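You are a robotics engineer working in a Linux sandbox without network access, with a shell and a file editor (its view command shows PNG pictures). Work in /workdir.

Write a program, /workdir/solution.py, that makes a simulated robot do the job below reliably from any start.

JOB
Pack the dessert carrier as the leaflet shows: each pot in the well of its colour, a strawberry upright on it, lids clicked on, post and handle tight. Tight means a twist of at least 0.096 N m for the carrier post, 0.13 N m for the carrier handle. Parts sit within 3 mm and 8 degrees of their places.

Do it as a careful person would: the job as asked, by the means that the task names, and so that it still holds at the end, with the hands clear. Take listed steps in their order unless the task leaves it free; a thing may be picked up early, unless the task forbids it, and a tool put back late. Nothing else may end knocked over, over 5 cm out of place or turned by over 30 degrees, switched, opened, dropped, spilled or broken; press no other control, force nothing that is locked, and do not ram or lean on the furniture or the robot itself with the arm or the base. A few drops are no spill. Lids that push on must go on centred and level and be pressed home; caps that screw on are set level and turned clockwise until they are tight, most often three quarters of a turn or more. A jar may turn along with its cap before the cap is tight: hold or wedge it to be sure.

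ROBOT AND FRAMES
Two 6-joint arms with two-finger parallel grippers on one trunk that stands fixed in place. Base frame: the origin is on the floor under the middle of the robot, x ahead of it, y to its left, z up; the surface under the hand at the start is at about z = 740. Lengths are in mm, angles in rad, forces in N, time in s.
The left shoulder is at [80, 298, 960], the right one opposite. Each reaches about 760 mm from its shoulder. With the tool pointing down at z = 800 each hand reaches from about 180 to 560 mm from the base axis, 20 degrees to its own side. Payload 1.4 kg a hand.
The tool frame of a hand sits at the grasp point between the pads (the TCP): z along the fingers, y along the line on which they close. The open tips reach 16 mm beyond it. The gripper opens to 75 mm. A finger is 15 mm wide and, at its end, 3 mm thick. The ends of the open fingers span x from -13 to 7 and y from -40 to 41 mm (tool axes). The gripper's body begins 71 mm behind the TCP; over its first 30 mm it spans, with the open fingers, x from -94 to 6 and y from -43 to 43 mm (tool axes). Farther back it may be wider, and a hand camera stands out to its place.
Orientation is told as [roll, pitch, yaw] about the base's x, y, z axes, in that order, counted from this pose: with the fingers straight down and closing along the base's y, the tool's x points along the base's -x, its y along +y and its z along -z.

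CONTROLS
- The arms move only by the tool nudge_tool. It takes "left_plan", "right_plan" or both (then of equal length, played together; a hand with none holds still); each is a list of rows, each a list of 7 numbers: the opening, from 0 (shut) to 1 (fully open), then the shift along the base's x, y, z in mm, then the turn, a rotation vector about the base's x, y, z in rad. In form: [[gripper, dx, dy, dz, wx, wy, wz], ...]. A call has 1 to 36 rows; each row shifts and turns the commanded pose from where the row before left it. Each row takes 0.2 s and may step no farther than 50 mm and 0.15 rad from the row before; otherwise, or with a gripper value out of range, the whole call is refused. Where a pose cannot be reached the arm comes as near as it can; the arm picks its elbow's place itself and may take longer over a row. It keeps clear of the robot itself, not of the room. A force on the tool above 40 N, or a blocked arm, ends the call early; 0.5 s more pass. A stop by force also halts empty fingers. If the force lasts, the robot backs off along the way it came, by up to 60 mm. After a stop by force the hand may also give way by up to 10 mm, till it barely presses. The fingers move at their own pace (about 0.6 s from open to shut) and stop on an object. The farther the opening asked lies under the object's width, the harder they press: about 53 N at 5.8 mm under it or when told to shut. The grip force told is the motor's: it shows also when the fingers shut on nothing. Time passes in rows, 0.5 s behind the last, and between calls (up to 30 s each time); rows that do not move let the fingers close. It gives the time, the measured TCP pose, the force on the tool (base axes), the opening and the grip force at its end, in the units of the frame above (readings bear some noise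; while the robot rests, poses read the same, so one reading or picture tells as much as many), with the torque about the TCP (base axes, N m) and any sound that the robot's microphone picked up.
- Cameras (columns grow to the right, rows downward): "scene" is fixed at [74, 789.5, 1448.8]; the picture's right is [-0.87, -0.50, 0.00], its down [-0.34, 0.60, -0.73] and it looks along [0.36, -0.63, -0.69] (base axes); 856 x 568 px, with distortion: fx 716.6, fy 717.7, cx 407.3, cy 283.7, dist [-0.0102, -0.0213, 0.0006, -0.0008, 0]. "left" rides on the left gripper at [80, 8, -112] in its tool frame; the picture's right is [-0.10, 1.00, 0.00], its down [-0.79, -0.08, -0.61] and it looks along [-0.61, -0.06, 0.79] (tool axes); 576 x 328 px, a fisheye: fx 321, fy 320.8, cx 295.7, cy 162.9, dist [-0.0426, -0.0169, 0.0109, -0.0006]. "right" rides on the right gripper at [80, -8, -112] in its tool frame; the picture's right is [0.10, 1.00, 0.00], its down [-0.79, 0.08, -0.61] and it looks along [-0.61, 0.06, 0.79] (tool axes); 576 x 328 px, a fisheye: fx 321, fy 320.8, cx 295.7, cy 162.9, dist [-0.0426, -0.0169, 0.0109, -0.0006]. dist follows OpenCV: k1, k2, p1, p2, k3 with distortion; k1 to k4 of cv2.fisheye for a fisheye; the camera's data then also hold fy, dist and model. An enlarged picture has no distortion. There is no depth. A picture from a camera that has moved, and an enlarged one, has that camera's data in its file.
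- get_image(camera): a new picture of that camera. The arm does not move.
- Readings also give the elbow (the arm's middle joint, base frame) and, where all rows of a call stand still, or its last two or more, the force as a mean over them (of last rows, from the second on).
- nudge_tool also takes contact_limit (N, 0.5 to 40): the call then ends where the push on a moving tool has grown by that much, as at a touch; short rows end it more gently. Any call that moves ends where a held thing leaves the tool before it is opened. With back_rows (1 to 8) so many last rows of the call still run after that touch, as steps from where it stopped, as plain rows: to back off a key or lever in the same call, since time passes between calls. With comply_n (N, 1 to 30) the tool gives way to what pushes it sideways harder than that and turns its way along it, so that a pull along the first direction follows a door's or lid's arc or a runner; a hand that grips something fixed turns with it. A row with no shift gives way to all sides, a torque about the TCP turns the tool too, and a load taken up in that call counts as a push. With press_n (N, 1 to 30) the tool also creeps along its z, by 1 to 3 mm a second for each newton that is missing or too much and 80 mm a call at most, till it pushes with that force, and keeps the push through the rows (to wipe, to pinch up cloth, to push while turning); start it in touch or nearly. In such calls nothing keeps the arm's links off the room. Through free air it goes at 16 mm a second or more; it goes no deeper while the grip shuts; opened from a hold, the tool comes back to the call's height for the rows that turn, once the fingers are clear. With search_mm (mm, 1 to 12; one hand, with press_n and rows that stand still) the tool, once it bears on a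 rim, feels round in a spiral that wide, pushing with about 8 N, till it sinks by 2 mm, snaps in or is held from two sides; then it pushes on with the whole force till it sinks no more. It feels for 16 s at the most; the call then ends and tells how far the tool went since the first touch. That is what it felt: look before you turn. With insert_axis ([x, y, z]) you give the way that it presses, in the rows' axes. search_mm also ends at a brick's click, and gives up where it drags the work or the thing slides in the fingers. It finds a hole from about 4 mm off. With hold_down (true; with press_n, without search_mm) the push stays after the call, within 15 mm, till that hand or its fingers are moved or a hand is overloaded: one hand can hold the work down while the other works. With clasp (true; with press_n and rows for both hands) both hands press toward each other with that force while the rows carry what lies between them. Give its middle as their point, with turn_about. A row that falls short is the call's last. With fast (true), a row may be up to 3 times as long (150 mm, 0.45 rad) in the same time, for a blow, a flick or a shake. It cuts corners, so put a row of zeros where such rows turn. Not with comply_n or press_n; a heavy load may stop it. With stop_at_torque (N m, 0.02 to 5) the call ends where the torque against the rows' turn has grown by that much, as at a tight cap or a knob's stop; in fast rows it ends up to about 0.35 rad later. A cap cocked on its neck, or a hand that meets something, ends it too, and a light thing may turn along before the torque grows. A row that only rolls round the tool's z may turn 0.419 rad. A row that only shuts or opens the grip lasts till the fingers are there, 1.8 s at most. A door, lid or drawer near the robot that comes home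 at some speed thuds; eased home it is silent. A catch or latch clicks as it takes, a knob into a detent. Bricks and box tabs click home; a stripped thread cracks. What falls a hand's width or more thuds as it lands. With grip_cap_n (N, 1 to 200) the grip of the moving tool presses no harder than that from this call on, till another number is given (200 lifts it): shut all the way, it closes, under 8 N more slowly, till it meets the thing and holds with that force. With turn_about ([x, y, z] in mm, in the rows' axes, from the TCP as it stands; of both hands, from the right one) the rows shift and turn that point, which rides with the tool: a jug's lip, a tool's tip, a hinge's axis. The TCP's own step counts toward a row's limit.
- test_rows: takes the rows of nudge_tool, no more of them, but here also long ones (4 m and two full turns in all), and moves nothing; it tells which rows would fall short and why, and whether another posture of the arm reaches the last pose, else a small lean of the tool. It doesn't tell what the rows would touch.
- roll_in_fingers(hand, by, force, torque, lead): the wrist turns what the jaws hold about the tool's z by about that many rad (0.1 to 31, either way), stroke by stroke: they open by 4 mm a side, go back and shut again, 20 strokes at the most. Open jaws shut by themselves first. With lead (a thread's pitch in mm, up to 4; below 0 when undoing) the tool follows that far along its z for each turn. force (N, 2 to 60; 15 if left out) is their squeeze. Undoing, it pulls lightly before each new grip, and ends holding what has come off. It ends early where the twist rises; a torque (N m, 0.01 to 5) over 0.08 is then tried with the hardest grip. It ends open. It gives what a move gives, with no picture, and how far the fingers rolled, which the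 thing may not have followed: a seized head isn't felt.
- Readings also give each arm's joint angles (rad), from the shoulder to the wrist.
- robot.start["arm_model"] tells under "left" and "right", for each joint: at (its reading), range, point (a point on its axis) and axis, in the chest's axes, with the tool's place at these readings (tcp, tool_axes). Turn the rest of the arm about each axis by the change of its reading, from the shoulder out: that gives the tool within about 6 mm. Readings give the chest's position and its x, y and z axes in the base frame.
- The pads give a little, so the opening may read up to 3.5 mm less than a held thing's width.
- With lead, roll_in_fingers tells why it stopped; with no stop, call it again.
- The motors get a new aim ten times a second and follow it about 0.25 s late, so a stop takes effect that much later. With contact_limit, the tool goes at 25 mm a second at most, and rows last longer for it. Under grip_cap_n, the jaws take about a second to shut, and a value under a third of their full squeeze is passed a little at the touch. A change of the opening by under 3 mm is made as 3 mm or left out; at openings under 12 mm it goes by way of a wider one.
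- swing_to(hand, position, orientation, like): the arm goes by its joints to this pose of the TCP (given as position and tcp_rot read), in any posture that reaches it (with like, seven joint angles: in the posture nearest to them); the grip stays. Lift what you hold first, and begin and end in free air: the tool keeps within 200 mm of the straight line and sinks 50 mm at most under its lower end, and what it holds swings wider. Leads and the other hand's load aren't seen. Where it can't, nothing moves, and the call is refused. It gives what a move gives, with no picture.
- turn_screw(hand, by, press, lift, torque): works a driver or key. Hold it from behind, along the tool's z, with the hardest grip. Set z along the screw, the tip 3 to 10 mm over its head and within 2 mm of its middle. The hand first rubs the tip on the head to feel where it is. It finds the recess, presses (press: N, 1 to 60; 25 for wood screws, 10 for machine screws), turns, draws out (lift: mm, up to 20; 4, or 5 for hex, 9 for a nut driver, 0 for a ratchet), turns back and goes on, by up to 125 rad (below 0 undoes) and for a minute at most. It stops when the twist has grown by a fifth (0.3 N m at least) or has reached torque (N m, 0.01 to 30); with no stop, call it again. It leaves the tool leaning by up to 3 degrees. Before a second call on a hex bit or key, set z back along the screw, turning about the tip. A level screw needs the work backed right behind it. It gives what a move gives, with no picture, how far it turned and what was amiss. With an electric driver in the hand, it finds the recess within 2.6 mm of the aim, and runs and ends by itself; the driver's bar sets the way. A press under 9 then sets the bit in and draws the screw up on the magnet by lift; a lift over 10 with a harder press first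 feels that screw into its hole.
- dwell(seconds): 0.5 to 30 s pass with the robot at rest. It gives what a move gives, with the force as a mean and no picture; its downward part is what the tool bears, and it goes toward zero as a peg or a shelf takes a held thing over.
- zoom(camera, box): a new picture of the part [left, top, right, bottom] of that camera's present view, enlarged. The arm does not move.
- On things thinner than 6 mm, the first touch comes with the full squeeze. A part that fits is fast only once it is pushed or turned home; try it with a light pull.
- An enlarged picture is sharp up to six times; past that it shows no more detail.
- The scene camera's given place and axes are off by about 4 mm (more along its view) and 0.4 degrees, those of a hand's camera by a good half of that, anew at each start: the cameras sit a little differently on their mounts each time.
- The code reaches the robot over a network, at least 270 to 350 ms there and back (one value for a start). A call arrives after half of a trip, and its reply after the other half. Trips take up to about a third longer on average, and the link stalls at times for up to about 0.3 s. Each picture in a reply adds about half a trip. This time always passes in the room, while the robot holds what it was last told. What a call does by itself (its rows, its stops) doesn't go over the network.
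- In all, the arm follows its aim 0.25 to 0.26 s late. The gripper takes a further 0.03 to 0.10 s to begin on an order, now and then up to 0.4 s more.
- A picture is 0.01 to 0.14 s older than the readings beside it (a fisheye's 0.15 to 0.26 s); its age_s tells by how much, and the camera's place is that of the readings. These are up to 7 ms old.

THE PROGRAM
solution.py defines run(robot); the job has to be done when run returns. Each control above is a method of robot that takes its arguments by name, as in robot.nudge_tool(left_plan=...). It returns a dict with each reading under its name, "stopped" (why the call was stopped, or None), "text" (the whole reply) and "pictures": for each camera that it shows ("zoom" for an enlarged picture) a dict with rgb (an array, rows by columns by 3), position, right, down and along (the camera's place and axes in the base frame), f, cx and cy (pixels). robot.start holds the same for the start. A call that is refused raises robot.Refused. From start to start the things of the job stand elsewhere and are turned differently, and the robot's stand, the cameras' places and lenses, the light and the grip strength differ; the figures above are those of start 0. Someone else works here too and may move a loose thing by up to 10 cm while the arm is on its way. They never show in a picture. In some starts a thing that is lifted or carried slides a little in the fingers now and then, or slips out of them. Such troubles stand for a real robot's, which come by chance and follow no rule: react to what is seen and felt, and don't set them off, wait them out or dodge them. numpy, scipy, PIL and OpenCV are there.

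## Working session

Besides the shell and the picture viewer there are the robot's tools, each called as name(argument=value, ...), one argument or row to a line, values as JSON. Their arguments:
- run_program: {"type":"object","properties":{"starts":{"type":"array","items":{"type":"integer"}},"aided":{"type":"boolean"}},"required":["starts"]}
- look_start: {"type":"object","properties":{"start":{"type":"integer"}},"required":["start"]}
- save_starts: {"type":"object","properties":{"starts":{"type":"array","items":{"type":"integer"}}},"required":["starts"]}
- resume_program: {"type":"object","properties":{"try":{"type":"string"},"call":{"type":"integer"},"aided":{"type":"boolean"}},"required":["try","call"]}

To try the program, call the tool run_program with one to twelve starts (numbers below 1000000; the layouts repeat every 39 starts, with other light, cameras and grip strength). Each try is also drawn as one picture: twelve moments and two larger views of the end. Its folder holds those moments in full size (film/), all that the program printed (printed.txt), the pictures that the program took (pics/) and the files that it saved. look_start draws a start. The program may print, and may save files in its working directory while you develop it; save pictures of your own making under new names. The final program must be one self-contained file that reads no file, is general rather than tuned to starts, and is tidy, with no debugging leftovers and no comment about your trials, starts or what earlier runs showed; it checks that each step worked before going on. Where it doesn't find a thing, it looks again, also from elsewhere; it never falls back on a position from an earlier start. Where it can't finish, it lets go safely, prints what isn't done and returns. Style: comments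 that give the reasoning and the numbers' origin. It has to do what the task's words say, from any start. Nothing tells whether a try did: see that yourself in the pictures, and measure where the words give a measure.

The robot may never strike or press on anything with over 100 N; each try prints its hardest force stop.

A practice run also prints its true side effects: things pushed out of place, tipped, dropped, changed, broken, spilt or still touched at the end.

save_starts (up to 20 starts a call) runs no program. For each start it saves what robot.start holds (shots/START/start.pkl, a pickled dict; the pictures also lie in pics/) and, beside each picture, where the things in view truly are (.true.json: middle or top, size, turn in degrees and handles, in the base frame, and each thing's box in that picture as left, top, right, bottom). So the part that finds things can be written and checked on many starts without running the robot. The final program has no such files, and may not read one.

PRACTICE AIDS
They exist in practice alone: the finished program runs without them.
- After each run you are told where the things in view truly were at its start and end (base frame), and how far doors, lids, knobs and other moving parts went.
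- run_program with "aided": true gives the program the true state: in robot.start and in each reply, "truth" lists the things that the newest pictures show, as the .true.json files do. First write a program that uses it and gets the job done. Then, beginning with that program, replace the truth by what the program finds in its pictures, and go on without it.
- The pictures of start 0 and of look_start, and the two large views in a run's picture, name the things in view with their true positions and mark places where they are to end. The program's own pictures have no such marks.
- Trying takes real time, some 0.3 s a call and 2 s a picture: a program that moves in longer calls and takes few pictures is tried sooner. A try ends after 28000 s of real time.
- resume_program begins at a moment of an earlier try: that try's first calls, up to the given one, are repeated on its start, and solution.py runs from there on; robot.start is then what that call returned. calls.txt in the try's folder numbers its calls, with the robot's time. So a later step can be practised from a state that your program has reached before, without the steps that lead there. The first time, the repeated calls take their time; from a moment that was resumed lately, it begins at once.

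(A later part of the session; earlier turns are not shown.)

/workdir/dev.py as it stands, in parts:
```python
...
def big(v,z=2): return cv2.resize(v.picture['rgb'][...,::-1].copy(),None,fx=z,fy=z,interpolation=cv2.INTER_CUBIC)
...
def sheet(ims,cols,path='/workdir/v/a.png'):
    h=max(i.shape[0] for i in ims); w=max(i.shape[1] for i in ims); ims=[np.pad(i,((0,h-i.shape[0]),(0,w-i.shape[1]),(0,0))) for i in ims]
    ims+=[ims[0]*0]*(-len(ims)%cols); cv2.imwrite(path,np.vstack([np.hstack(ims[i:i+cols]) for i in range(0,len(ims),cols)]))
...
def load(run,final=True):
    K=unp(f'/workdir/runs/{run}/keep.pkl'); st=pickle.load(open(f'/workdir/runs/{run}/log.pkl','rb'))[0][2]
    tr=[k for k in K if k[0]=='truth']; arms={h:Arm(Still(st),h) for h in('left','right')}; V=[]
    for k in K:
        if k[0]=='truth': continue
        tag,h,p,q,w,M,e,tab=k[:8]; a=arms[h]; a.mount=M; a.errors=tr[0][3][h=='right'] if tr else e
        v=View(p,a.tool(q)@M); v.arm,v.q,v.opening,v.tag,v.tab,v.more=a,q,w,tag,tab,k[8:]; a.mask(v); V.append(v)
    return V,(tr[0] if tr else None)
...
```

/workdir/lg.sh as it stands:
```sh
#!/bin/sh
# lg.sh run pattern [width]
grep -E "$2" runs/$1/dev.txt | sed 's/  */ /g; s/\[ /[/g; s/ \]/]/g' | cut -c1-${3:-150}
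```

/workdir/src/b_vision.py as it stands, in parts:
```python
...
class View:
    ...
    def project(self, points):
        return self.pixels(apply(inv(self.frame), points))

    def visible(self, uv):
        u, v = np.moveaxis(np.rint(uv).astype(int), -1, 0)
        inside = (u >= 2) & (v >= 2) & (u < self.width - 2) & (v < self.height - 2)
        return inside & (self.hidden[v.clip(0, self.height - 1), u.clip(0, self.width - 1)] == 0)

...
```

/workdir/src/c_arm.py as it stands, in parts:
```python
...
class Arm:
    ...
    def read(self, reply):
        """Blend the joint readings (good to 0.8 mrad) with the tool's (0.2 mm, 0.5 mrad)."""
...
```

View /workdir/v/a.png

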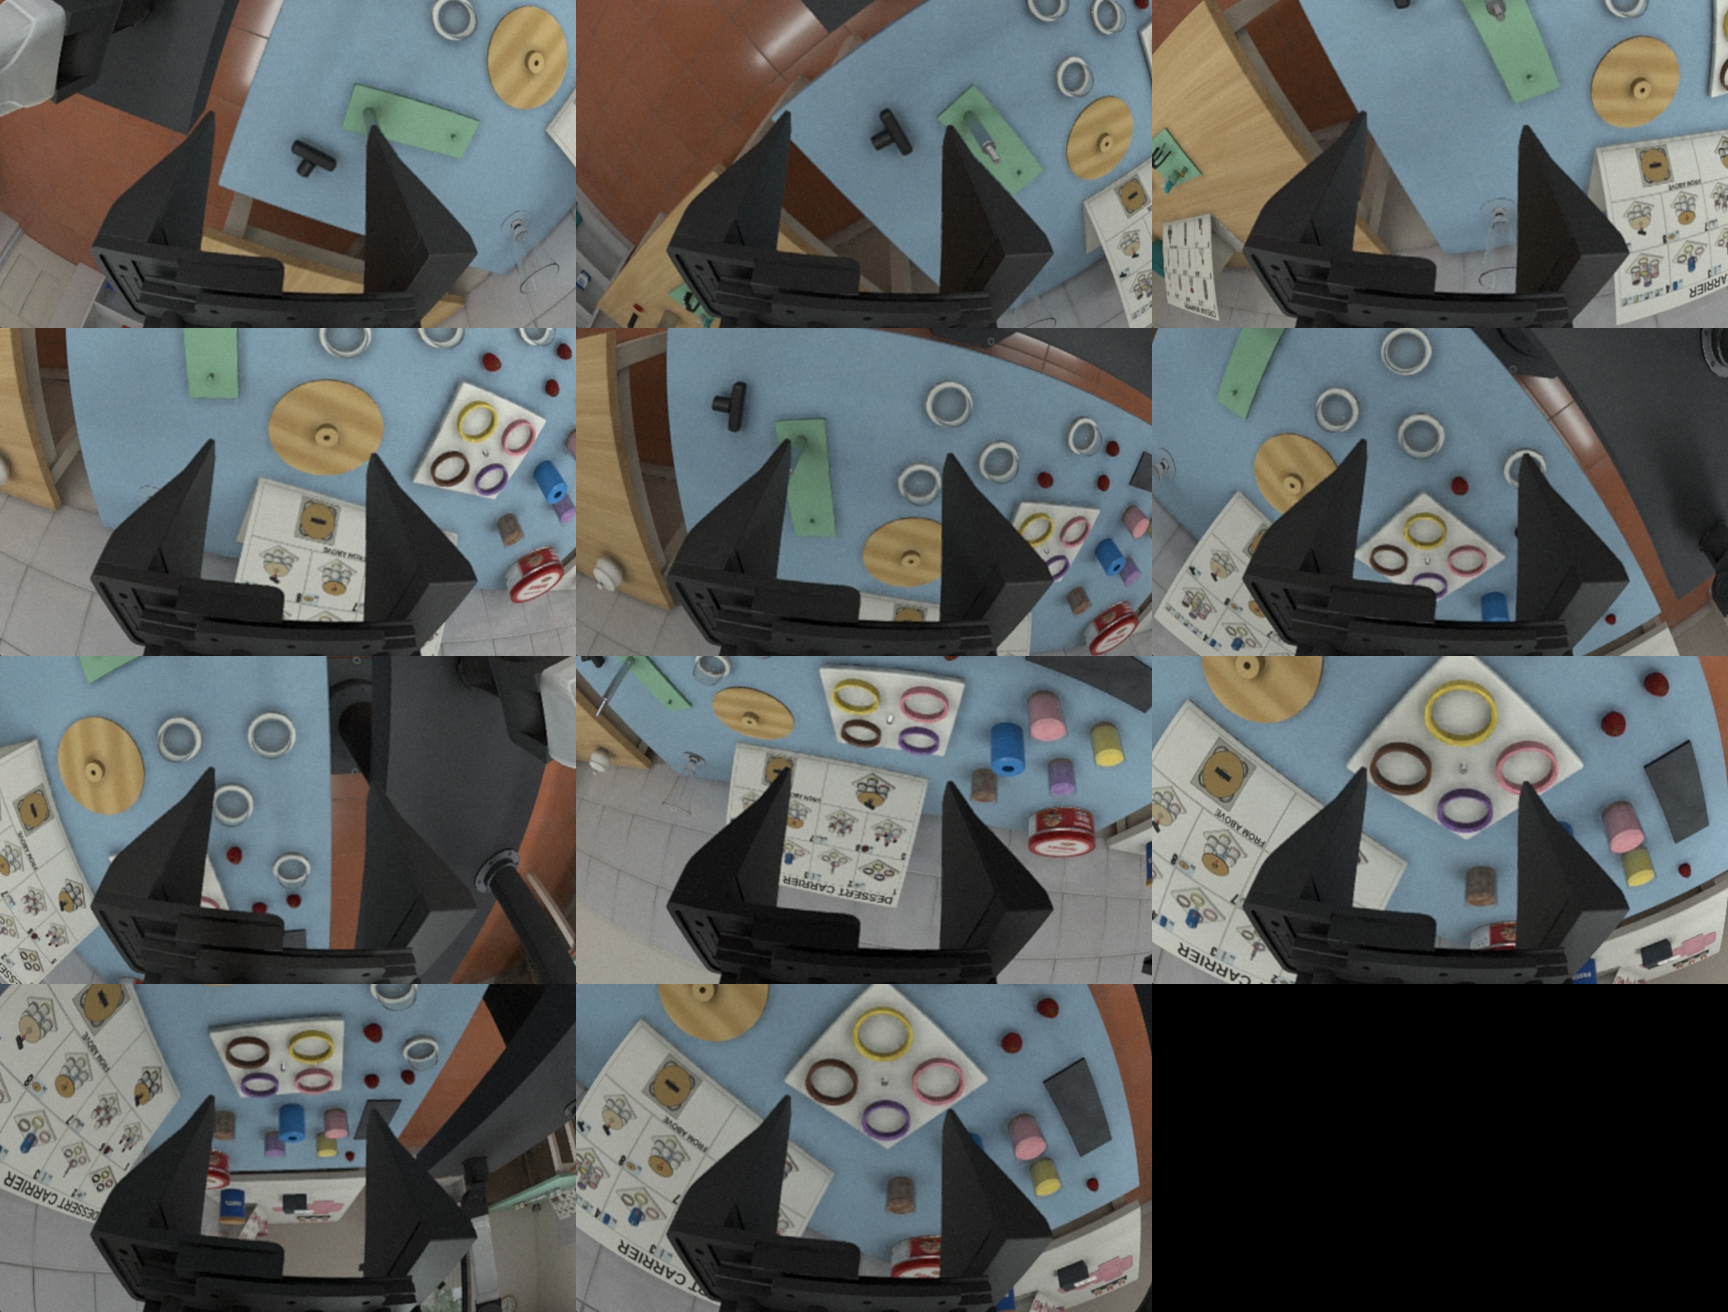

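```bash
cd /workdir && cat > seg.sh <<'E'
#!/bin/sh
# seg.sh run from to [width]
awk -v a=$2 -v b=$3 '$1>=a && $1<=b' runs/$1/dev.txt | grep -vE "^[0-9]* (travel|aim)" | sed 's/  */ /g; s/\[ /[/g; s/ \]/]/g' | awk '{k=$1" "$2; if(k!=p||$2!="base")print; p=k}' | cut -c1-${4:-130}
E
chmod +x seg.sh; ./lg.sh 026_start14 'CKPT' 60 | sed -n 9,16p; ./seg.sh 026_start14 380 590
```

```text
309 CKPT put the brown pot in its well None
335 CKPT put a strawberry on the yellow pot None
356 CKPT put a strawberry on the pink pot None
377 CKPT put a strawberry on the purple pot None
453 CKPT put a strawberry on the brown pot None
485 CKPT click a lid onto the yellow pot None
553 CKPT click a lid onto the pink pot None
649 CKPT click a lid onto the purple pot None
381 near 0.78 31 [-0.26 0.9 -0.36 -0. -0. 0.]
388 grip strawberry 25.2 5.6 0.1 [-0.69 -0.36 -1.28 -0.18 0.37 -0.02]
389 put 0.5 35
391 held strawberry 0.59 16 [-0.94 0.11 -0.42 -0.03 -0.08 0.01] 0
391 base 0.57 129 [0.11 1.73 0.36 -0.12 -0.1 0.29] [0.43 0.28 0.41 0.16 0.25 0.26]
395 dip [0. 0.] [-1.02 0.1 -2.19 -0.07 0.62 -0.22] [-1.91 1.48 3.05]
398 dip [0. 0.] [1.41 -1.15 -0.3 0.15 0.3 -0.15] [-0.2 0.22 3.26]
402 base 0.73 129 [0.39 -0.94 0.59 -0.19 -0.17 -0.02] [0.56 0.35 0.6 0.21 0.23 0.3]
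402 CHECK strawberry 0.78 31 [3.8 -0.46 0.03 -0.01 0.02 0.]
402 TROUBLE the strawberry is not well in its place
432 base 0.7 23 [1.22 -1.74 0.8 0.02 -0.02 -0.42] [2.45 1.44 2.62 0.45 0.45 1.26]
432 plan strawberry [491.78 10.11 807.53] 1.2 0 0.26 34
435 base 0.77 83 [-0.46 0.66 0.11 -0.13 -0.12 0.54] [0.79 0.71 1.33 0.27 0.27 0.4]
435 hover strawberry [-0. 1.13 0. -0. 0. 0.54]
437 near 0.82 33 [-0.51 -1.52 0.06 0. -0. 0.]
442 grip strawberry 24.2 5.4 0.2 [-0.44 0.4 1.01 0.22 -0.15 -0.2]
443 put 0.5 2
445 held strawberry 0.61 17 [-0.8 0.03 -0.18 -0. -0.24 0.] 0
445 base 0.56 127 [0.07 -0.44 0.8 -0.08 -0.15 -0.16] [0.42 0.28 0.41 0.16 0.23 0.25]
449 dip [0. 0.] [0.03 -0.32 -1.39 -0.09 0.16 -0.16] [0.81 -0.77 4.01]
453 base 0.73 136 [0.21 -0.49 0.49 -0.26 -0.23 0.12] [0.56 0.34 0.61 0.2 0.25 0.29]
453 CHECK strawberry 0.82 33 [-0.39 0.61 -0. -0. -0. -0.]
453 CKPT put a strawberry on the brown pot None
453 plan lid [385.84 -461.47 740.07] 0.0 1 0.26 33
456 hover lid [-1.88 0.62 0.36 -0. 0.01 0.]
458 near 0.91 86 [-0.46 0.19 0.8 0. -0. -0.]
465 grip lid 49.5 3.9 -0.1 [-0.89 0.16 -0.63 -0.34 0.24 -0.03]
466 put -0.6 7
468 held lid 0.74 64 [-0.67 0.08 0.68 0. -0.39 0.] 0
468 base 0.85 184 [0.55 -0.94 -0.01 0.18 -0.15 -0.34] [0.46 0.42 0.58 0.26 0.28 0.24]
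475 dip [0. 0.] [-1.11 -1.03 1.18 -0.39 0.46 -0.12] [-0.13 -0.26 2.27]
476 lower [-1.05 -0.98 0.94 -0.4 0.47 -0.12] [-0.29 -0.47 5.18]
479 press 6 [-0.92 -0.48 0.68 -0.28 0.45 -0.12] [-1.43 -0.75 7.66] 50.2 False
480 press 9 [-0.75 -0.25 0.68 -0.23 0.43 -0.18] [-0.92 -0.84 10.58] 50.2 False
481 SOUND snap
481 press 12 [-0.91 -0.48 -1.1 -0.34 0.52 -0.14] [-0.85 -0.57 14.23] 50.2 True
485 base 0.78 227 [-0.67 -0.09 0.32 -0.01 -0.1 -0.18] [0.34 0.32 0.5 0.26 0.26 0.2]
485 CHECK lid 0.97 93 [-0.32 -0.66 1.17 0.05 -0.01 -0.]
485 CKPT click a lid onto the yellow pot None
485 plan lid [249.83 -118.14 740.01] 0.0 0 0.26 29
488 hover lid [0.95 1.16 0.09 0.01 0. -0.]
490 near 0.92 87 [-1.42 0.47 0.16 0.01 -0.01 -0.]
494 grip lid 49.1 4.5 -0.4 [0.03 -0.77 0.07 -0.03 -0.03 -0.16]
495 put -0.6 3
496 STOPPED nudge_tool stopped in row 7 (left hand): the held thing left the tool; the commanded pose is now the measured one
496 SOUND thud
497 TROUBLE the left arm did not get to its goal
527 base 0.79 26 [1.64 -0.61 0.8 0. -0.02 -0.3] [2.45 1.46 2.59 0.44 0.45 1.27]
527 plan lid [334.5 -94.85 740.1] 0.0 0 0.26 31
530 hover lid [-0.77 0.65 -0.02 0.01 0. -0.]
532 near 0.93 88 [-0.63 1.03 0.25 0. 0.01 0.]
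536 grip lid 48.8 2.3 -0.3 [-0.4 0.25 -0.3 0.02 -0. 0.01]
537 put -0.6 1
539 held lid 0.66 56 [-0.83 -0.08 0.27 -0.01 -0.33 0.] 0
539 base 0.8 180 [0.36 -0.81 0.41 -0.11 -0.05 0.4] [0.45 0.41 0.52 0.28 0.26 0.25]
543 dip [0. 0.] [-1.68 1.38 1.33 0.54 0.98 -0.06] [-0.22 0.24 1.79]
544 lower [-1.76 1.25 1.14 0.49 0.99 -0.02] [-0.27 0.09 4.93]
547 press 6 [-1.24 0.88 0.87 0.42 0.89 -0.02] [-0.32 0.13 7.5] 48.9 False
548 press 9 [-1.3 0.93 0.28 0.44 0.93 -0.02] [-0.35 0.38 9.8] 48.9 False
549 SOUND snap
549 press 12 [-1.18 0.87 -0.94 0.47 0.98 -0.02] [-0.68 0.86 12.95] 48.9 True
553 base 0.75 237 [0.03 0.42 0.29 -0.05 -0.08 0.04] [0.33 0.33 0.48 0.24 0.22 0.2]
553 CHECK lid 0.95 91 [-0.64 0.57 1.03 -0.02 0.02 0.]
553 CKPT click a lid onto the pink pot None
553 plan lid [606.61 -363.77 740.12] 0.9 1 0.55 35
556 hover lid [-2.88 -0.44 -0.17 0. 0.02 -0.]
558 near 0.9 86 [-0.42 0.34 0.18 0. 0.03 0.]
563 miss [-5.06 0.51 -0.57 -0.28 0.49 -0.39]
565 grip lid 0.0 22.9 -1.2 [-5.06 0.51 -0.57 -0.28 0.49 -0.39]
567 plan lid [603.31 -363.88 740.14] 0.9 1 0.55 35
569 hover lid [-11.58 4.39 0.44 -0.01 -0.06 0.]
569 plan lid [591.72 -359.49 740.57] 0.9 1 0.55 35
571 hover lid [-0.21 -0.3 0. 0.01 0.02 -0.]
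573 near 0.86 83 [-1.22 0.7 -0.46 0.01 0.02 -0.]
578 miss [-4.9 0.29 -4.84 -0.22 -0.32 0.2]
581 grip lid 47.0 3.3 -0.8 [-4.9 0.29 -4.84 -0.22 -0.32 0.2]
582 put 3.6 5
584 held lid 0.75 71 [-1.83 -0.09 1.56 0.01 -0.51 -0.01] 0
584 base 0.96 24 [0.45 -1.57 -0.23 -0.02 0.05 -0.15] [1.65 1.5 1.79 0.37 0.36 0.65]
584 TROUBLE the carrier base is not where it was
585 put 99.4 24
585 TROUBLE the place of the lid is out of reach
585 place lid 0.6 1 [288. 4.]
587 held lid 0.8 76 [-0.2 0.04 0.42 0.03 -0.14 -0.02] 0
590 dip [0. 0.] [0.23 0.36 -0.38 0.79 1.28 0.19] [-1.75 -0.56 3.94]
```

```bash
cd /workdir && ./seg.sh 026_start14 335 357; ./lg.sh 026_start14 'grip straw|plan straw'; echo; ./lg.sh 026_start16 'grip straw|plan straw|CHECK straw'; ./seg.sh 026_start16 495 600
```

```text
335 base 0.66 261 [-0.79 0.1 -0.15 -0.11 -0.06 -0.2] [0.31 0.23 0.43 0.19 0.21 0.15]
335 CHECK strawberry 0.8 32 [1.13 -0.31 0.01 0. 0.01 0.]
335 CKPT put a strawberry on the yellow pot None
335 plan strawberry [447.64 490.54 740.1] 1.0 0 0.0 3
337 hover strawberry [-0.07 -2.18 -0.22 0. 0. 0.]
339 near 0.82 33 [-0.64 1.25 -0.21 -0. -0. -0.]
346 grip strawberry 22.9 5.9 1.2 [-1.04 0.65 1.05 0.29 -0.12 0.11]
347 put -0.0 0
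349 held strawberry 0.7 16 [-0.72 0.16 -0.24 -0.03 -0.14 0.01] 0
349 base 0.59 205 [1.27 -0.27 0.13 -0.16 -0.04 0.08] [0.31 0.24 0.35 0.15 0.23 0.16]
352 dip [0. 0.] [-0.24 0.35 -0.95 0.31 0.44 -0.18] [-0.79 0.53 3.29]
356 base 0.62 247 [-0.9 -0.36 -0.04 0.11 -0.01 -0.04] [0.35 0.21 0.43 0.18 0.23 0.16]
356 CHECK strawberry 0.65 26 [-0.3 0.96 0. -0. -0. 0.]
356 CKPT put a strawberry on the pink pot None
356 plan strawberry [244.53 33.67 740.08] 0.9 0 0.13 30
309 plan strawberry [414.44 366.55 740.13] 0.9 0 0.0 1
320 grip strawberry 25.3 5.2 0.5 [-0.16 0.51 -0.57 0.4 -0.23 0.07]
335 plan strawberry [447.64 490.54 740.1] 1.0 0 0.0 3
346 grip strawberry 22.9 5.9 1.2 [-1.04 0.65 1.05 0.29 -0.12 0.11]
356 plan strawberry [244.53 33.67 740.08] 0.9 0 0.13 30
367 grip strawberry 25.3 6.5 -0.3 [-0.37 0.08 -0.94 0.38 0.37 0.18]
377 plan strawberry [591.07 383.57 740.11] 1.9 0 0.26 1
388 grip strawberry 25.2 5.6 0.1 [-0.69 -0.36 -1.28 -0.18 0.37 -0.02]
432 plan strawberry [491.78 10.11 807.53] 1.2 0 0.26 34
442 grip strawberry 24.2 5.4 0.2 [-0.44 0.4 1.01 0.22 -0.15 -0.2]

380 plan strawberry [463.17 244.14 740.1] 0.9 0 0.0 35
389 grip strawberry 28.1 3.1 -0.2 [0.35 -0.26 0.09 -0.05 -0.08 -0.13]
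399 CHECK strawberry 0.85 34 [0.34 0.21 -0. -0. -0.01 -0.]
399 plan strawberry [544.96 357.88 740.11] 1.1 0 0.13 0
412 grip strawberry 27.3 5.9 -0.1 [-0.57 -0.07 -0.18 0.02 0.1 -0.03]
423 CHECK strawberry 0.98 39 [0.91 0.09 -0. 0.01 -0.01 0.]
423 plan strawberry [341.84 186.77 740.11] 1.0 0 0.13 1
432 grip strawberry 27.8 2.8 0.5 [-0.48 0.17 -0.01 0.07 -0.07 0.04]
444 CHECK strawberry 0.88 35 [0.76 -0.08 -0.01 -0.01 -0.01 0.]
444 plan strawberry [326.25 78.13 740.29] 2.6 0 0.0 21
456 grip strawberry 22.6 6.3 -1.4 [-0.7 0.98 0.48 0.56 0.36 0.]
469 CHECK strawberry 0.52 21 [1.88 -0.99 -0.83 -0.19 0.32 0.]
496 held lid 0.75 61 [-0.07 0.16 -0.33 -0.04 -1.21 0.] 0
499 dip [0. 2.] [-0.51 1.21 6.11 0.91 -0.52 -0.51] [-1.37 -0.89 4.29]
501 held lid 0.8 65 [-0.27 -0.12 -0.03 0.07 0.01 -0.01] 0
503 dip [-1.73 1.] [-2.94 -0.16 6.59 0.77 -0.16 -0.63] [-1.6 -0.9 3.84]
505 held lid 0.84 69 [-0.26 -0.09 -0.05 0.04 -1.07 -0.01] 0
509 dip [-1.73 -1.] [-3.23 -2.92 5.65 0.68 -1.02 -0.86] [-0.36 -0.18 2.7]
511 held lid 0.71 57 [-1.94 0.15 0.82 -0.03 -7.4 -0.] 1
515 dip [-0. -2.] [-1.71 -4.12 5.09 -1.14 0.42 -0.52] [-1.15 -1.62 4.32]
516 lower [-1.97 -3.23 5.1 -0.94 0.54 -0.58] [2.24 0.43 10.6]
520 press 6 [-2.72 -2.62 4.81 -0.6 0.55 -0.68] [-0.49 -0.89 9.14] 49.6 False
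521 press 9 [-2.68 -2.56 4.36 -0.63 0.58 -0.7] [-0.62 -1.35 11.24] 49.6 False
522 press 12 [-2.81 -2.68 3.9 -0.68 0.63 -0.7] [-0.45 -1.02 13.82] 49.6 False
523 press 15 [-3.11 -2.7 3.05 -0.72 0.75 -0.72] [0.85 -0.52 17.72] 49.6 False
524 press 18 [-3.34 -2.79 1.38 -0.86 0.91 -0.83] [-1.48 -2.12 20.18] 49.6 False
525 press 22 [-3.12 -2.55 0.52 -0.88 0.94 -0.83] [-0.74 -0.83 23.65] 49.6 False
525 TROUBLE the lid does not click on
526 put -0.6 3
528 held lid 0.55 46 [1.04 -0.2 -0.15 0.05 -0.79 -0.01] 0
528 base 0.82 188 [0.63 1.15 0.14 0.08 -0.12 0.03] [0.27 0.3 0.52 0.28 0.27 0.18]
533 dip [0. 0.] [-0.56 -1.17 2.94 -0.62 0.35 -0.53] [-0.53 -1.08 2.74]
534 lower [-0.16 -0.34 -1.06 -0.42 0.27 -0.58] [0.75 0.57 4.27]
537 press 6 [0.27 0.14 -2.43 -0.36 0.21 -0.65] [-1.17 -0.71 6.74] 49.3 False
538 press 9 [0.37 0.24 -3.34 -0.37 0.22 -0.65] [-0.9 -0.84 9.96] 49.3 False
539 SOUND snap
539 press 12 [1.01 0.97 -4.24 -0.28 0.14 -0.76] [0.73 0.43 13.82] 49.3 True
543 base 0.75 236 [1.18 0.05 0.36 -0.08 -0.08 0.03] [0.25 0.26 0.46 0.23 0.21 0.17]
543 CHECK lid 0.91 87 [-0.04 0.1 0.43 -0.01 0.02 0.]
543 CKPT click a lid onto the yellow pot None
543 plan lid [305.66 -11.16 740.34] 0.2 0 0.26 24
546 hover lid [2.03 -0.49 0.05 -0.01 -0. -0.]
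548 near 0.88 84 [-0.27 0.75 0.68 0. -0.01 -0.]
552 grip lid 49.0 5.9 -0.9 [-1.11 -0.5 0.28 -0.13 0.37 0.3]
553 put -0.6 8
555 held lid 0.58 48 [-0.18 0.06 0.31 -0.04 0.01 0.01] 0
555 base 0.84 191 [-0.5 0.59 0.55 -0.07 -0.11 0.14] [0.42 0.33 0.54 0.27 0.26 0.22]
558 dip [0. 0.] [-2.8 1.19 1.19 0.92 1.61 0.01] [-0.88 0.83 2.11]
559 lower [-1.38 0.77 1.03 0.88 1.35 0.04] [-0.19 -0.06 5.43]
562 press 6 [-1.55 0.48 0.32 0.8 1.4 0.02] [-1.29 0.85 6.98] 50.5 False
563 press 9 [-1.33 0.25 -0.04 0.78 1.41 0.11] [-1.11 0.61 9.71] 50.5 False
564 SOUND snap
564 press 12 [-1.45 0.14 -1.36 0.83 1.58 0.04] [-0.99 0.95 12.42] 50.5 True
568 base 0.86 275 [-0.04 -0.15 1.01 0.04 -0.04 0.] [0.34 0.29 0.48 0.24 0.22 0.19]
568 CHECK lid 0.98 93 [-0.52 0.67 0.71 -0.03 -0.03 0.]
568 CKPT click a lid onto the pink pot None
568 plan lid [403.09 -398.53 739.65] 1.0 1 0.55 34
571 hover lid [-3.06 -0.02 0.29 -0. 0.01 0.]
573 near 0.97 91 [-0.88 1.51 0.67 0.01 -0.01 -0.]
577 grip lid 49.0 4.0 0.6 [-0.3 0.39 -0.71 0.28 0. 0.26]
578 put 1.0 6
580 held lid 0.65 57 [-0.8 -0.11 0.47 0.05 0.04 -0.02] 0
580 base 0.72 67 [-0.17 -1.66 0.53 -0. 0.01 -0.43] [0.7 0.7 0.83 0.21 0.23 0.28]
584 dip [0. 0.] [-1.34 -0.78 4.38 0.01 0.69 -0.86] [-0.21 -0.64 3.12]
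585 lower [0.84 1.18 -1.24 0.52 0.22 -1.07] [-0.08 0.09 2.38]
588 press 6 [1.61 1.19 -1.9 0.49 0.08 -1.22] [-1.11 -0.85 7.06] 49.9 False
589 press 9 [1.4 1.2 -2.8 0.47 0.16 -1.19] [-1.03 -1.24 10.39] 49.9 False
590 SOUND snap
590 press 12 [0.8 1.01 -5.14 0.37 0.38 -1.19] [-1.64 -1.21 13.16] 49.9 True
594 base 0.7 84 [-1.94 -0.56 1.36 0.14 0.05 -0.33] [0.52 0.63 0.68 0.23 0.25 0.27]
594 CHECK lid 0.79 53 [0.86 0.62 0.39 -0.05 -0.02 0.]
594 CKPT click a lid onto the purple pot None
594 plan lid [585.51 -267.19 740.1] 0.2 1 0.4 0
596 hover lid [-3.14 1.5 -0.51 0.01 0.03 -0.]
598 near 0.98 92 [-0.4 -0.26 0.17 0. 0.01 -0.]
```

```bash
cd /workdir && cat > t_g.py <<'E'
import pickle,glob,re,numpy as np
for run in sorted(glob.glob('runs/026_*')):
    L=pickle.load(open(run+'/log.pkl','rb'))
    for line in open(run+'/dev.txt'):
        if ' grip strawberry' in line:
            n=int(line.split()[0]); k=L[n][1]; h='left' if 'left_plan' in k else 'right'
            i=n
            while 'grip_cap_n' not in L[i][1]: i-=1
            print(run[-7:],n,line.split()[5],' '.join(f"{L[j][2][h+'_width']}/{L[j][2][h+'_gripper_force']}" for j in range(i-1,n+7) if h+'_width' in L[j][2]), [round(L[j][2]['t']-L[j-1][2]['t'],1) for j in range(i,n+1)])
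E
python3 t_g.py
```

```text
_start1 309 0.0 38.9/0.1 27.2/5.4 27.2/5.4 27.2/5.2 27.2/5.3 27.2/4.7 27.2/5.2 27.2/5.4 [2.0, 1.0]
_start1 361 -0.2 39.2/0.0 25.0/1.6 25.7/5.4 25.7/5.1 25.7/6.0 25.7/5.4 25.7/5.6 25.7/5.6 25.7/5.7 [2.3, 1.0, 1.0]
_start1 382 0.2 38.9/0.0 24.5/3.7 24.5/3.8 24.5/3.5 24.5/3.5 24.5/3.1 24.5/3.3 24.5/3.3 [2.0, 1.1]
_start1 408 0.5 39.4/0.1 25.2/6.9 25.2/6.7 25.2/6.3 25.0/6.8 25.0/6.8 25.0/6.7 25.2/6.6 [2.0, 1.0]
_start1 441 -0.6 39.1/0.0 25.9/5.4 25.9/5.9 25.9/6.4 25.9/5.7 25.9/6.0 25.9/6.4 25.9/5.4 [1.9, 1.0]
start14 320 0.5 39.3/0.0 25.3/5.7 25.3/5.2 25.3/5.2 25.3/5.2 25.3/5.6 25.3/6.0 25.3/5.8 [2.0, 1.1]
start14 346 1.2 39.3/0.1 24.1/1.4 22.9/6.3 22.9/5.9 22.9/5.5 22.9/5.6 22.9/5.8 22.9/5.4 22.9/5.7 [2.4, 1.5, 1.0]
start14 367 -0.3 38.9/0.1 25.3/5.9 25.3/6.5 25.3/5.9 25.3/5.6 25.3/5.7 25.3/5.9 25.3/6.1 [1.8, 1.0]
start14 388 0.1 39.3/0.1 25.2/5.6 25.2/5.6 25.2/5.6 25.2/5.6 25.2/5.5 25.2/5.7 25.2/5.4 [1.8, 1.0]
start14 442 0.2 39.2/0.0 24.2/5.7 24.2/5.4 24.2/5.7 24.2/4.8 24.2/4.7 24.2/5.2 24.2/5.6 [2.0, 1.0]
start16 389 -0.2 39.4/0.1 28.1/3.3 28.1/3.1 28.1/3.1 27.8/2.7 27.8/2.9 27.8/3.0 28.1/3.6 [1.9, 1.1]
start16 412 -0.1 38.9/0.1 27.3/5.4 27.3/5.9 27.3/5.8 27.3/5.4 27.3/5.5 27.3/5.3 27.3/5.0 [1.9, 1.0]
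start16 432 0.5 39.1/0.1 27.8/4.2 27.8/2.8 27.8/3.0 27.8/3.0 27.8/3.4 27.8/3.2 27.8/3.1 [1.7, 1.1]
start16 456 -1.4 38.9/0.0 24.1/12.0 22.6/6.1 22.6/6.3 22.6/5.9 22.6/6.0 22.6/6.2 22.6/5.9 22.6/5.7 [2.0, 1.6, 1.1]
start18 351 -0.2 39.4/0.0 25.0/5.6 25.0/5.3 25.0/5.6 25.0/6.1 25.0/5.6 25.0/5.8 25.0/5.3 [2.0, 1.1]
start18 374 0.8 38.7/0.1 24.0/5.2 24.0/5.2 24.0/5.5 24.0/4.7 24.0/5.5 24.0/5.1 24.0/6.0 [2.1, 1.0]
start18 395 -1.0 39.0/0.0 24.0/5.2 24.0/5.2 24.0/5.2 23.7/4.2 23.7/4.4 23.7/4.0 23.7/4.1 [2.1, 1.2]
start18 419 0.1 38.7/0.1 24.0/5.5 24.0/6.1 24.0/5.7 24.0/5.6 24.0/5.5 24.0/5.4 24.0/5.7 [2.1, 1.0]
start21 357 1.3 39.2/0.0 28.1/3.1 28.1/3.5 28.1/3.1 28.1/3.5 28.1/3.4 28.1/3.0 28.1/3.5 [1.9, 1.0]
start21 381 0.0 39.2/0.1 27.8/3.8 27.8/4.5 27.8/3.5 27.8/4.1 27.8/4.2 27.8/4.3 27.8/4.7 [2.3, 1.0]
start21 432 -1.3 38.9/0.1 25.2/5.3 25.2/6.2 25.2/5.8 25.2/5.3 25.2/6.0 25.2/6.1 25.2/6.0 [2.0, 1.1]
start21 457 -0.3 39.2/0.1 24.8/8.2 24.8/8.0 24.8/7.7 24.8/8.1 24.8/7.6 24.8/7.9 24.8/7.9 [1.9, 1.0]
start21 478 -0.5 38.9/0.0 25.5/6.8 25.5/7.1 25.5/7.3 25.5/7.0 25.5/7.1 25.5/6.9 25.5/6.8 [2.0, 1.1]
_start4 342 -0.1 39.4/0.0 27.4/4.7 27.4/5.1 27.4/4.9 27.4/5.7 27.4/4.6 27.4/5.3 27.4/4.9 [1.9, 1.1]
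_start4 367 0.7 38.9/0.0 24.7/3.0 24.7/3.0 24.7/3.4 24.7/2.7 24.7/3.5 24.7/3.0 24.7/3.3 [2.1, 1.1]
_start4 421 0.0 39.4/0.0 27.8/2.7 27.8/2.8 27.8/2.8 27.8/3.4 27.8/2.9 27.8/3.3 27.8/2.4 [1.8, 1.1]
_start4 443 -0.1 38.4/0.0 27.1/6.6 27.1/7.0 27.1/6.3 27.1/6.8 27.1/7.1 27.1/6.7 27.1/6.8 [1.7, 1.1]
_start4 467 0.4 38.9/0.0 24.7/12.4 24.7/6.9 24.7/7.2 24.7/6.2 24.7/6.6 24.7/6.7 24.7/6.3 [1.8, 1.2]
_start6 354 -0.0 39.3/0.1 24.9/3.1 24.9/3.1 24.9/2.8 24.9/3.7 24.9/3.2 24.9/3.1 24.9/3.2 [1.9, 1.1]
_start6 376 0.9 39.0/0.2 24.6/7.8 24.6/7.5 24.6/7.0 24.6/7.1 24.6/7.5 24.6/7.8 24.6/7.5 [1.8, 1.1]
_start6 397 -0.9 38.7/0.0 25.5/6.8 25.5/6.3 25.5/6.2 25.5/6.3 25.5/5.9 25.5/6.1 25.5/6.1 [1.8, 1.1]
_start6 420 -0.0 38.7/0.0 27.6/3.7 27.6/4.2 27.6/4.0 27.6/3.8 27.6/4.0 27.6/4.1 27.6/4.1 [1.8, 1.1]
_start7 306 -0.4 39.3/0.1 26.7/3.0 26.7/2.7 26.7/3.4 26.7/2.7 26.7/3.0 26.7/3.1 26.7/2.8 [1.8, 1.0]
_start7 328 0.7 38.9/0.1 27.4/2.4 27.4/2.5 27.4/2.3 27.4/2.6 27.4/2.2 27.4/2.7 27.4/3.0 [1.8, 1.0]
_start7 350 0.2 39.3/0.0 24.4/5.3 24.4/4.8 24.4/5.7 24.4/5.5 24.4/4.8 24.4/5.2 24.4/5.1 [2.0, 1.0]
_start7 374 -0.0 39.3/0.0 28.1/4.1 28.1/3.8 28.1/3.7 28.1/4.0 28.1/3.2 28.1/3.1 28.1/4.0 [1.6, 1.0]
```

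```bash
cd /workdir && ./seg.sh 026_start16 470 496; echo; ./seg.sh 026_start1 450 640 | grep -vE " held lid .* 0$|press" | head -70
```

```text
472 hover lid [-4.01 -0.92 0.26 0.01 -0.01 -0.]
474 near 0.98 93 [-0.69 -0.2 1.19 0.01 -0.01 -0.]
482 grip lid 47.8 7.1 0.1 [0.14 -0.15 0.62 0.25 -0.04 1.24]
483 put -0.6 2
485 held lid 0.52 42 [-0.47 0.11 0.09 -0.01 -0.04 -0.] 0
485 base 0.75 156 [-3.34 -1.46 -0.66 0.11 -0.2 -0.1] [0.51 0.4 0.58 0.28 0.28 0.26]
489 dip [0. 0.] [0.05 -0.71 8.74 -0.44 0.08 -0.19] [-1.01 -1.18 4.7]
491 held lid 0.83 67 [-1.74 0.32 2.88 -0.1 -1.3 0.02] 3
494 dip [1.73 1.] [1.4 0.69 6.23 -0.25 0.1 -0.23] [-0.49 -0.78 4.69]
496 held lid 0.75 61 [-0.07 0.16 -0.33 -0.04 -1.21 0.] 0

450 dip [0. 0.] [-0.76 1.23 -1.41 0.48 1.03 0.25] [-1.72 0.76 1.87]
454 base 0.58 213 [-0.75 -0.36 2.1 -0.26 -0.44 -0.05] [0.24 0.31 0.58 0.28 0.24 0.18]
454 CHECK strawberry 0.92 37 [-0.04 -0.74 0. 0. -0. -0.]
454 CKPT put a strawberry on the brown pot None
454 plan lid [353.57 -84.47 740.04] 0.0 1 0.26 4
457 hover lid [0.26 1.37 0.77 0.01 -0.02 0.]
459 near 0.94 89 [-0.2 -0.44 0.69 0. -0.01 0.]
463 grip lid 47.3 6.1 -1.2 [1.39 -0.38 -0.1 -0.12 0.08 0.06]
464 put -0.6 1
466 held lid 0.76 62 [-1.92 0.16 2.99 -0.05 -1.54 0.01] 3
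466 base 0.78 167 [1.92 1.94 0.23 0.09 -0.21 -0.1] [0.46 0.47 0.65 0.33 0.3 0.27]
474 dip [0. 0.] [-0.5 -1.12 6.6 -0.68 0.45 0.13] [-1.02 -1.12 3.85]
482 dip [1.73 1.] [1.32 0.08 6.48 1.41 -1.43 0.08] [0.02 -0.76 3.74]
486 dip [0. 2.] [-0.18 1.72 6.7 2.23 -1.24 0.2] [-0.87 -0.6 3.84]
492 dip [-1.73 1.] [-1.87 0.45 6.21 1.41 -0.41 0.23] [-1.42 -0.65 4.3]
499 dip [-1.73 -1.] [-2.38 -1.11 6.17 1.27 -0.5 0.2] [-1.45 -1.47 4.38]
507 dip [-0. -2.] [-0.44 -2.97 6.67 1.7 -1.84 0.03] [-0.62 -0.94 4.12]
513 dip [1.73 -1.] [1.16 -2.01 6.9 2.12 -2.41 0.02] [-0.7 -0.82 4.13]
517 dip [2.07 3.19] [1.39 1.88 6.13 2.41 -1.83 0.12] [-0.71 -0.97 3.38]
522 dip [-1.73 3.39] [-1.67 1.62 6.96 2.26 -0.91 0.28] [-1.04 -0.27 4.8]
527 dip [-3.79 0.2] [-3.43 -1.12 6.85 0.98 0.02 0.25] [-1.54 -1.21 4.91]
534 dip [-2.07 -3.19] [-1.55 -3.67 6.89 0.68 -0.84 0.07] [-0.75 -1.42 4.58]
541 dip [1.73 -3.39] [0.66 -4.65 6.9 0.96 -1.89 -0.07] [-1.03 -1.14 4.74]
546 dip [3.79 -0.2] [2.87 -1.19 6.91 1.42 -2.11 -0.06] [-0.99 -1.35 4.62]
547 TROUBLE the lid does not go into its place
548 put -0.7 1
550 base 0.77 170 [-0.67 -0.33 0.15 0.16 -0.1 0.06] [0.35 0.37 0.58 0.31 0.27 0.22]
556 dip [0. 0.] [-0.22 -0.54 6.57 -0.5 0.42 -0.11] [-1.09 -0.7 3.57]
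564 dip [1.73 1.] [0.85 0.4 6.44 1.05 -0.89 -0.09] [-0.29 -0.91 4.47]
571 dip [0. 2.] [0.87 2.27 6.88 1.96 -1.17 -0.04] [-0.73 -1.18 4.15]
576 dip [-1.73 1.] [-1.43 0.1 6.54 1.27 -0.43 -0.06] [-1. -0.88 5.09]
580 dip [-1.73 -1.] [-2.67 -2.01 6.48 0.92 -0.28 -0.08] [-0.97 -0.86 4.62]
586 dip [-0. -2.] [-0.43 -2.8 6.58 1.71 -1.71 -0.17] [-0.79 -1.47 4.86]
592 dip [1.73 -1.] [1.31 -1.22 6.79 2.64 -2.58 -0.18] [-0.4 -0.81 5.02]
597 dip [2.07 3.19] [1.55 2.19 6.22 3.36 -2.44 -0.1] [-0.77 -0.51 3.26]
602 dip [-1.73 3.39] [-1.4 2.48 7.46 2.94 -1.2 0.04] [-0.76 -0.57 4.12]
611 dip [-3.79 0.2] [-3.01 0.19 6.94 1.47 -0.1 0.02] [-0.73 -0.94 4.84]
617 dip [-2.07 -3.19] [-2.7 -4.51 6.39 0.27 -0.29 -0.11] [-0.93 -1.03 4.74]
622 dip [1.73 -3.39] [0.9 -4.31 7.24 1.42 -2.19 -0.21] [-0.72 -1.46 4.43]
627 dip [3.79 -0.2] [3.6 -0.65 7.28 2.18 -2.76 -0.23] [-0.28 -0.64 3.71]
628 TROUBLE the lid does not go into its place
629 place lid 0.3 1 [356. -60.]
634 dip [0. 0.] [0.23 -0.94 -0.59 -0.31 0.29 0.02] [-0.67 0.24 1.06]
```

```bash
cd /workdir && ./seg.sh 026_start1 740 822 | head -40; echo; ./seg.sh 026_start4 600 632 | head -20;  echo; ./lg.sh 026_start4 'world' 900
```

```text
740 lower [0.18 2.16 0.75 0.13 0.39 0.2] [0.08 0.37 2.99]
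743 press 6 [1.14 3.19 0.15 0.34 0.18 0.22] [-1.84 -1.73 6.92] 49.1 False
744 press 9 [1.09 2.72 -0.51 0.23 0.19 0.18] [-0.85 -0.85 9.75] 49.1 False
745 SOUND snap
745 press 12 [0.99 1.99 -1.96 -0.03 0.27 0.15] [-2.04 -1.61 14.27] 49.1 True
749 base 0.68 112 [-1.08 1.8 1.38 0.15 0.41 -0.24] [0.53 1.33 0.74 0.34 0.26 0.54]
749 CHECK lid 0.8 70 [1.26 0.28 1.21 -0.04 -0.07 -0.]
749 CKPT click a lid onto the purple pot None
819 TROUBLE the lid could not be picked up

602 grip keeper disc 31.2 32.7 0.2 [-0.96 0.05 0.3 -0.03 0.1 0.01]
603 put 0.3 3
605 held keeper disc 0.75 60 [0.39 0.11 0.36 -0.02 -0.45 0.01] 0
609 dip [0. 0.] [-1.27 -1.43 20.75 -0.82 1.4 -0.16] [0.1 0.07 -0.03]
610 lower [-1.83 -0.66 0.68 -0.67 1.76 -0.04] [-0.2 -0.37 4.4]
614 CHECK keeper disc 0.96 71 [-2.28 0.09 -0.03 -0.11 -0.25 0.]
614 CKPT put the keeper disc on None
628 TROUBLE the handle could not be picked up

48 world [('cool', 736, 201, 739, 2.5), ('pink', 513, 330, 739, 2.5), ('purp', 647, 342, 739, 2.5), ('brow', 574, 79, 739, 2.5), ('stra', 435, 308, 740, 2.5), ('stra', 529, 206, 740, 2.5), ('stra', 445, 174, 740, 2.5), ('yell', 465, 112, 739, 2.5), ('purp', 602, 340, 739, 2.0), ('stra', 388, 86, 740, 2.5), ('lid', 285, -151, 739, 2.5), ('keep', 583, -276, 740, 2.5), ('hand', 618, -138, 739, 2.5), ('lid', 276, 23, 740, 2.5), ('lid', 327, -249, 739, 2.5), ('brow', 739, 375, 740, 1.0), ('post', 327, -407, 748, 2.5), ('lid', 353, -523, 740, 2.5)] [442.13 -78.76]
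```

```bash
cd /workdir && ./lg.sh 026_start21 'CKPT' 60 | tail -2; ./seg.sh 026_start21 680 800 | head -24; echo; ./lg.sh 026_start18 'CKPT' 60 | tail -3;  ./seg.sh 026_start18 640 730 170| head -30
```

```text
624 CKPT put the keeper disc on None
1933 CKPT put the handle on None

580 CKPT put the keeper disc on None
635 CKPT put the handle on 1374.1
1056 CKPT tighten the handle 2164.5
640 near 0.25 13 [-0.13 0.01 0. -0. 0. 0.27]
641 plan handle [436.43 34.29 864.3] 3.2 1 0.55 0
643 base 0.79 45 [-0.36 0.16 1.92 0.03 -0.02 0.02] [0.56 1.13 0.65 0.43 0.38 1.7]
643 hover handle [-0.36 0.16 0. 0. 0. 0.02]
645 near 0.29 15 [0.1 0.21 0.01 -0. 0. 0.3]
646 plan handle [436.07 34.44 864.3] 3.2 1 0.55 0
648 base 0.82 46 [0.31 -0.08 2.09 0.06 -0.03 0.02] [0.57 1.14 0.65 0.42 0.39 1.7]
648 hover handle [0.31 -0.08 0. 0. 0. 0.02]
650 near 0.23 12 [-0.24 -0.08 -0.01 0. -0. 0.35]
651 plan handle [436.38 34.36 864.3] 3.2 1 0.55 0
653 base 0.77 43 [-0.07 0.09 2.16 0.05 -0.04 0.02] [0.56 1.1 0.62 0.43 0.38 1.7]
653 hover handle [-0.07 0.09 0. 0. 0. 0.02]
655 near 0.25 13 [0.08 0.11 0.01 0. 0. 0.12]
656 plan handle [436.31 34.45 864.3] 3.2 1 0.55 0
658 base 0.79 45 [-0.22 -0.07 1.65 0.04 -0.05 0.02] [0.57 1.14 0.63 0.42 0.39 1.7]
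658 hover handle [-0.22 -0.07 0. 0. 0. 0.02]
660 near 0.25 13 [0.58 0.22 -0. 0. 0. 0.15]
661 plan handle [436.09 34.38 864.3] 3.2 1 0.55 0
663 base 0.81 46 [-0.2 0.28 2.4 0.03 -0.03 0.03] [0.56 1.1 0.62 0.42 0.38 1.7]
663 hover handle [-0.2 0.28 0. 0. 0. 0.03]
665 near 0.23 12 [0.23 0.02 -0. -0. 0. 0.13]
666 plan handle [435.89 34.66 864.3] 3.2 1 0.55 0
668 base 0.82 46 [0.1 -0.11 1.89 0.03 -0.01 0.] [0.56 1.13 0.65 0.42 0.38 1.7]
668 hover handle [0.1 -0.11 0. 0. 0. 0.]
670 near 0.21 11 [0.61 0.11 -0.01 -0. 0. 0.41]
671 plan handle [435.99 34.55 864.3] 3.2 1 0.55 0
673 base 0.79 44 [-0.03 0.04 1.9 0.04 -0.02 0.01] [0.56 1.11 0.63 0.42 0.38 1.7]
673 hover handle [-0.03 0.04 0. 0. 0. 0.01]
675 near 0.26 14 [0.02 -0.02 -0.01 0. 0. 0.31]
676 plan handle [435.96 34.59 864.3] 3.2 1 0.55 0
```

```bash
cd /workdir && ./seg.sh 026_start18 580 641 150| head -40; ./lg.sh 026_start21 'world' 900; ./seg.sh 026_start21 624 1042 | awk '{print $2}' | sort | uniq -c; cat > t_a.py <<'E'
exec(open('dev.py').read())
ims=[]
V,_=load('026_start18'); ims+=[big(v,1) for v in V if 'near handle' in v.tag][2:4]
for s in (4,21):
    V,_=load(f'026_start{s}')
    P={4:(631,-135,750),21:None}[s]
    if P: ims+=[big(v,1) for v in V if 'survey' in v.tag and v.visible(v.project(np.array(P,float)))][:2]
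    else: ims+=[big(v,1) for v in V if 'survey' in v.tag][7:12:4]
sheet(ims,3)
E
python3 t_a.py
```

```text
580 CHECK keeper disc 0.86 66 [-1.6 -0.51 1.69 -0.07 -0.27 0.]
580 CKPT put the keeper disc on None
580 plan handle [363.52 -376.78 739.65] 1.4 1 0.26 0
582 hover handle [0.31 -1.7 0.71 -0.01 -0.02 0.15]
584 near 1.0 71 [-0.27 0.45 1.05 -0. -0.01 0.05]
589 grip handle 17.3 32.1 -0.8 [-1.19 0.36 -0.14 -0.15 -0.05 0.08]
591 held handle 0.89 57 [0.23 0.04 -0.59 -0.04 -0.07 0.09] 0
591 meeting [[0.86 -0.28 -0.42 300.]
595 offer 1.0 37 [1.77 -1.9 -0.23 0.11 0.03 -0.02]
597 near 1.0 38 [-0.34 -0.69 0.2 0.03 0.01 0.08]
601 grip handle 20.8 32.2 0.2 [-0.59 0.5 -0.61 0.14 -0.06 0.06]
605 uses [[6.37 100. 100. 100. 3.46 2.43 1.99 1.77 1.73 1.74 1.74 1.75]
605 place handle 0.5 1 [424. 192.]
607 held handle 1.0 31 [-1.11 0.3 0.06 -0.02 -0.93 0.03] 0
610 dip [0. 0.] [0.49 0.31 -0.03 -0.02 0.06 0.06] [-1.05 0.34 2.94]
613 plan handle [424.49 192.31 740.] 2.6 0 0.4 1
615 hover handle [-0.28 -1.04 -0.11 0. 0.01 0.03]
617 near 1.0 43 [-0.05 0.66 -0.13 -0.01 -0.02 -0.05]
621 grip handle 20.5 32.7 0.6 [-0.21 0.65 -0.01 0.01 -0.19 0.34]
622 put 2.5 20
624 held handle 1.0 24 [-0.47 -0.14 -0.1 -0.02 -0.46 -0.07] 0
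624 base 0.7 175 [1.36 -1.22 1.99 -0.27 0.16 0.09] [0.69 0.36 0.54 0.22 0.3 0.25]
628 dip [0. 0.] [-0.28 0.6 5.15 1.03 1.15 -0.22] [-0.76 0.28 2.67]
629 lower [-0.73 0.78 4.83 0.94 1.08 -0.18] [1. -0.3 6.76]
631 turn 100 True [-1.24 -0.53 -0.68 -0.1 -0.34 -99.79] [-2.59 0.76 2.91] [0.09 -0.08 0.02] 20.5 [0.09, -0.08, 0.02] [-13.77 48.56 -12.27 29.33 -13.46
632 pull 3.9 3.3 [1.3 -1.27 -3.81]
635 CKPT put the handle on 1374.1
635 plan handle [438.31 34.66 864.3] 3.2 1 0.55 0
638 base 0.82 47 [-1.88 -0.37 2.11 0.04 -0.06 0.02] [0.57 1.12 0.64 0.43 0.38 1.7]
638 hover handle [-1.88 -0.37 0. 0. 0. 0.02]
640 near 0.25 13 [-0.13 0.01 0. -0. 0. 0.27]
641 plan handle [436.43 34.29 864.3] 3.2 1 0.55 0
48 world [('cool', 362, 585, 739, 2.5), ('yell', 400, 304, 739, 2.5), ('pink', 500, 386, 739, 2.5), ('stra', 399, 444, 740, 2.5), ('stra', 239, 559, 740, 2.5), ('stra', 594, 408, 740, 2.5), ('stra', 368, 228, 740, 2.5), ('purp', 519, 520, 739, 2.0), ('stra', 708, 518, 740, 1.0), ('lid', 317, -192, 739, 2.5), ('lid', 281, -70, 739, 2.5), ('keep', 503, -154, 740, 2.5), ('brow', 217, 167, 739, 2.5), ('lid', 278, 40, 740, 2.5), ('post', 241, -297, 747, 2.5), ('lid', 542, -327, 740, 2.5), ('pink', 473, 332, 739, 1.0)] [463.35 91.96]
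      1 CHECK
      1 CKPT
      1 TROUBLE
```

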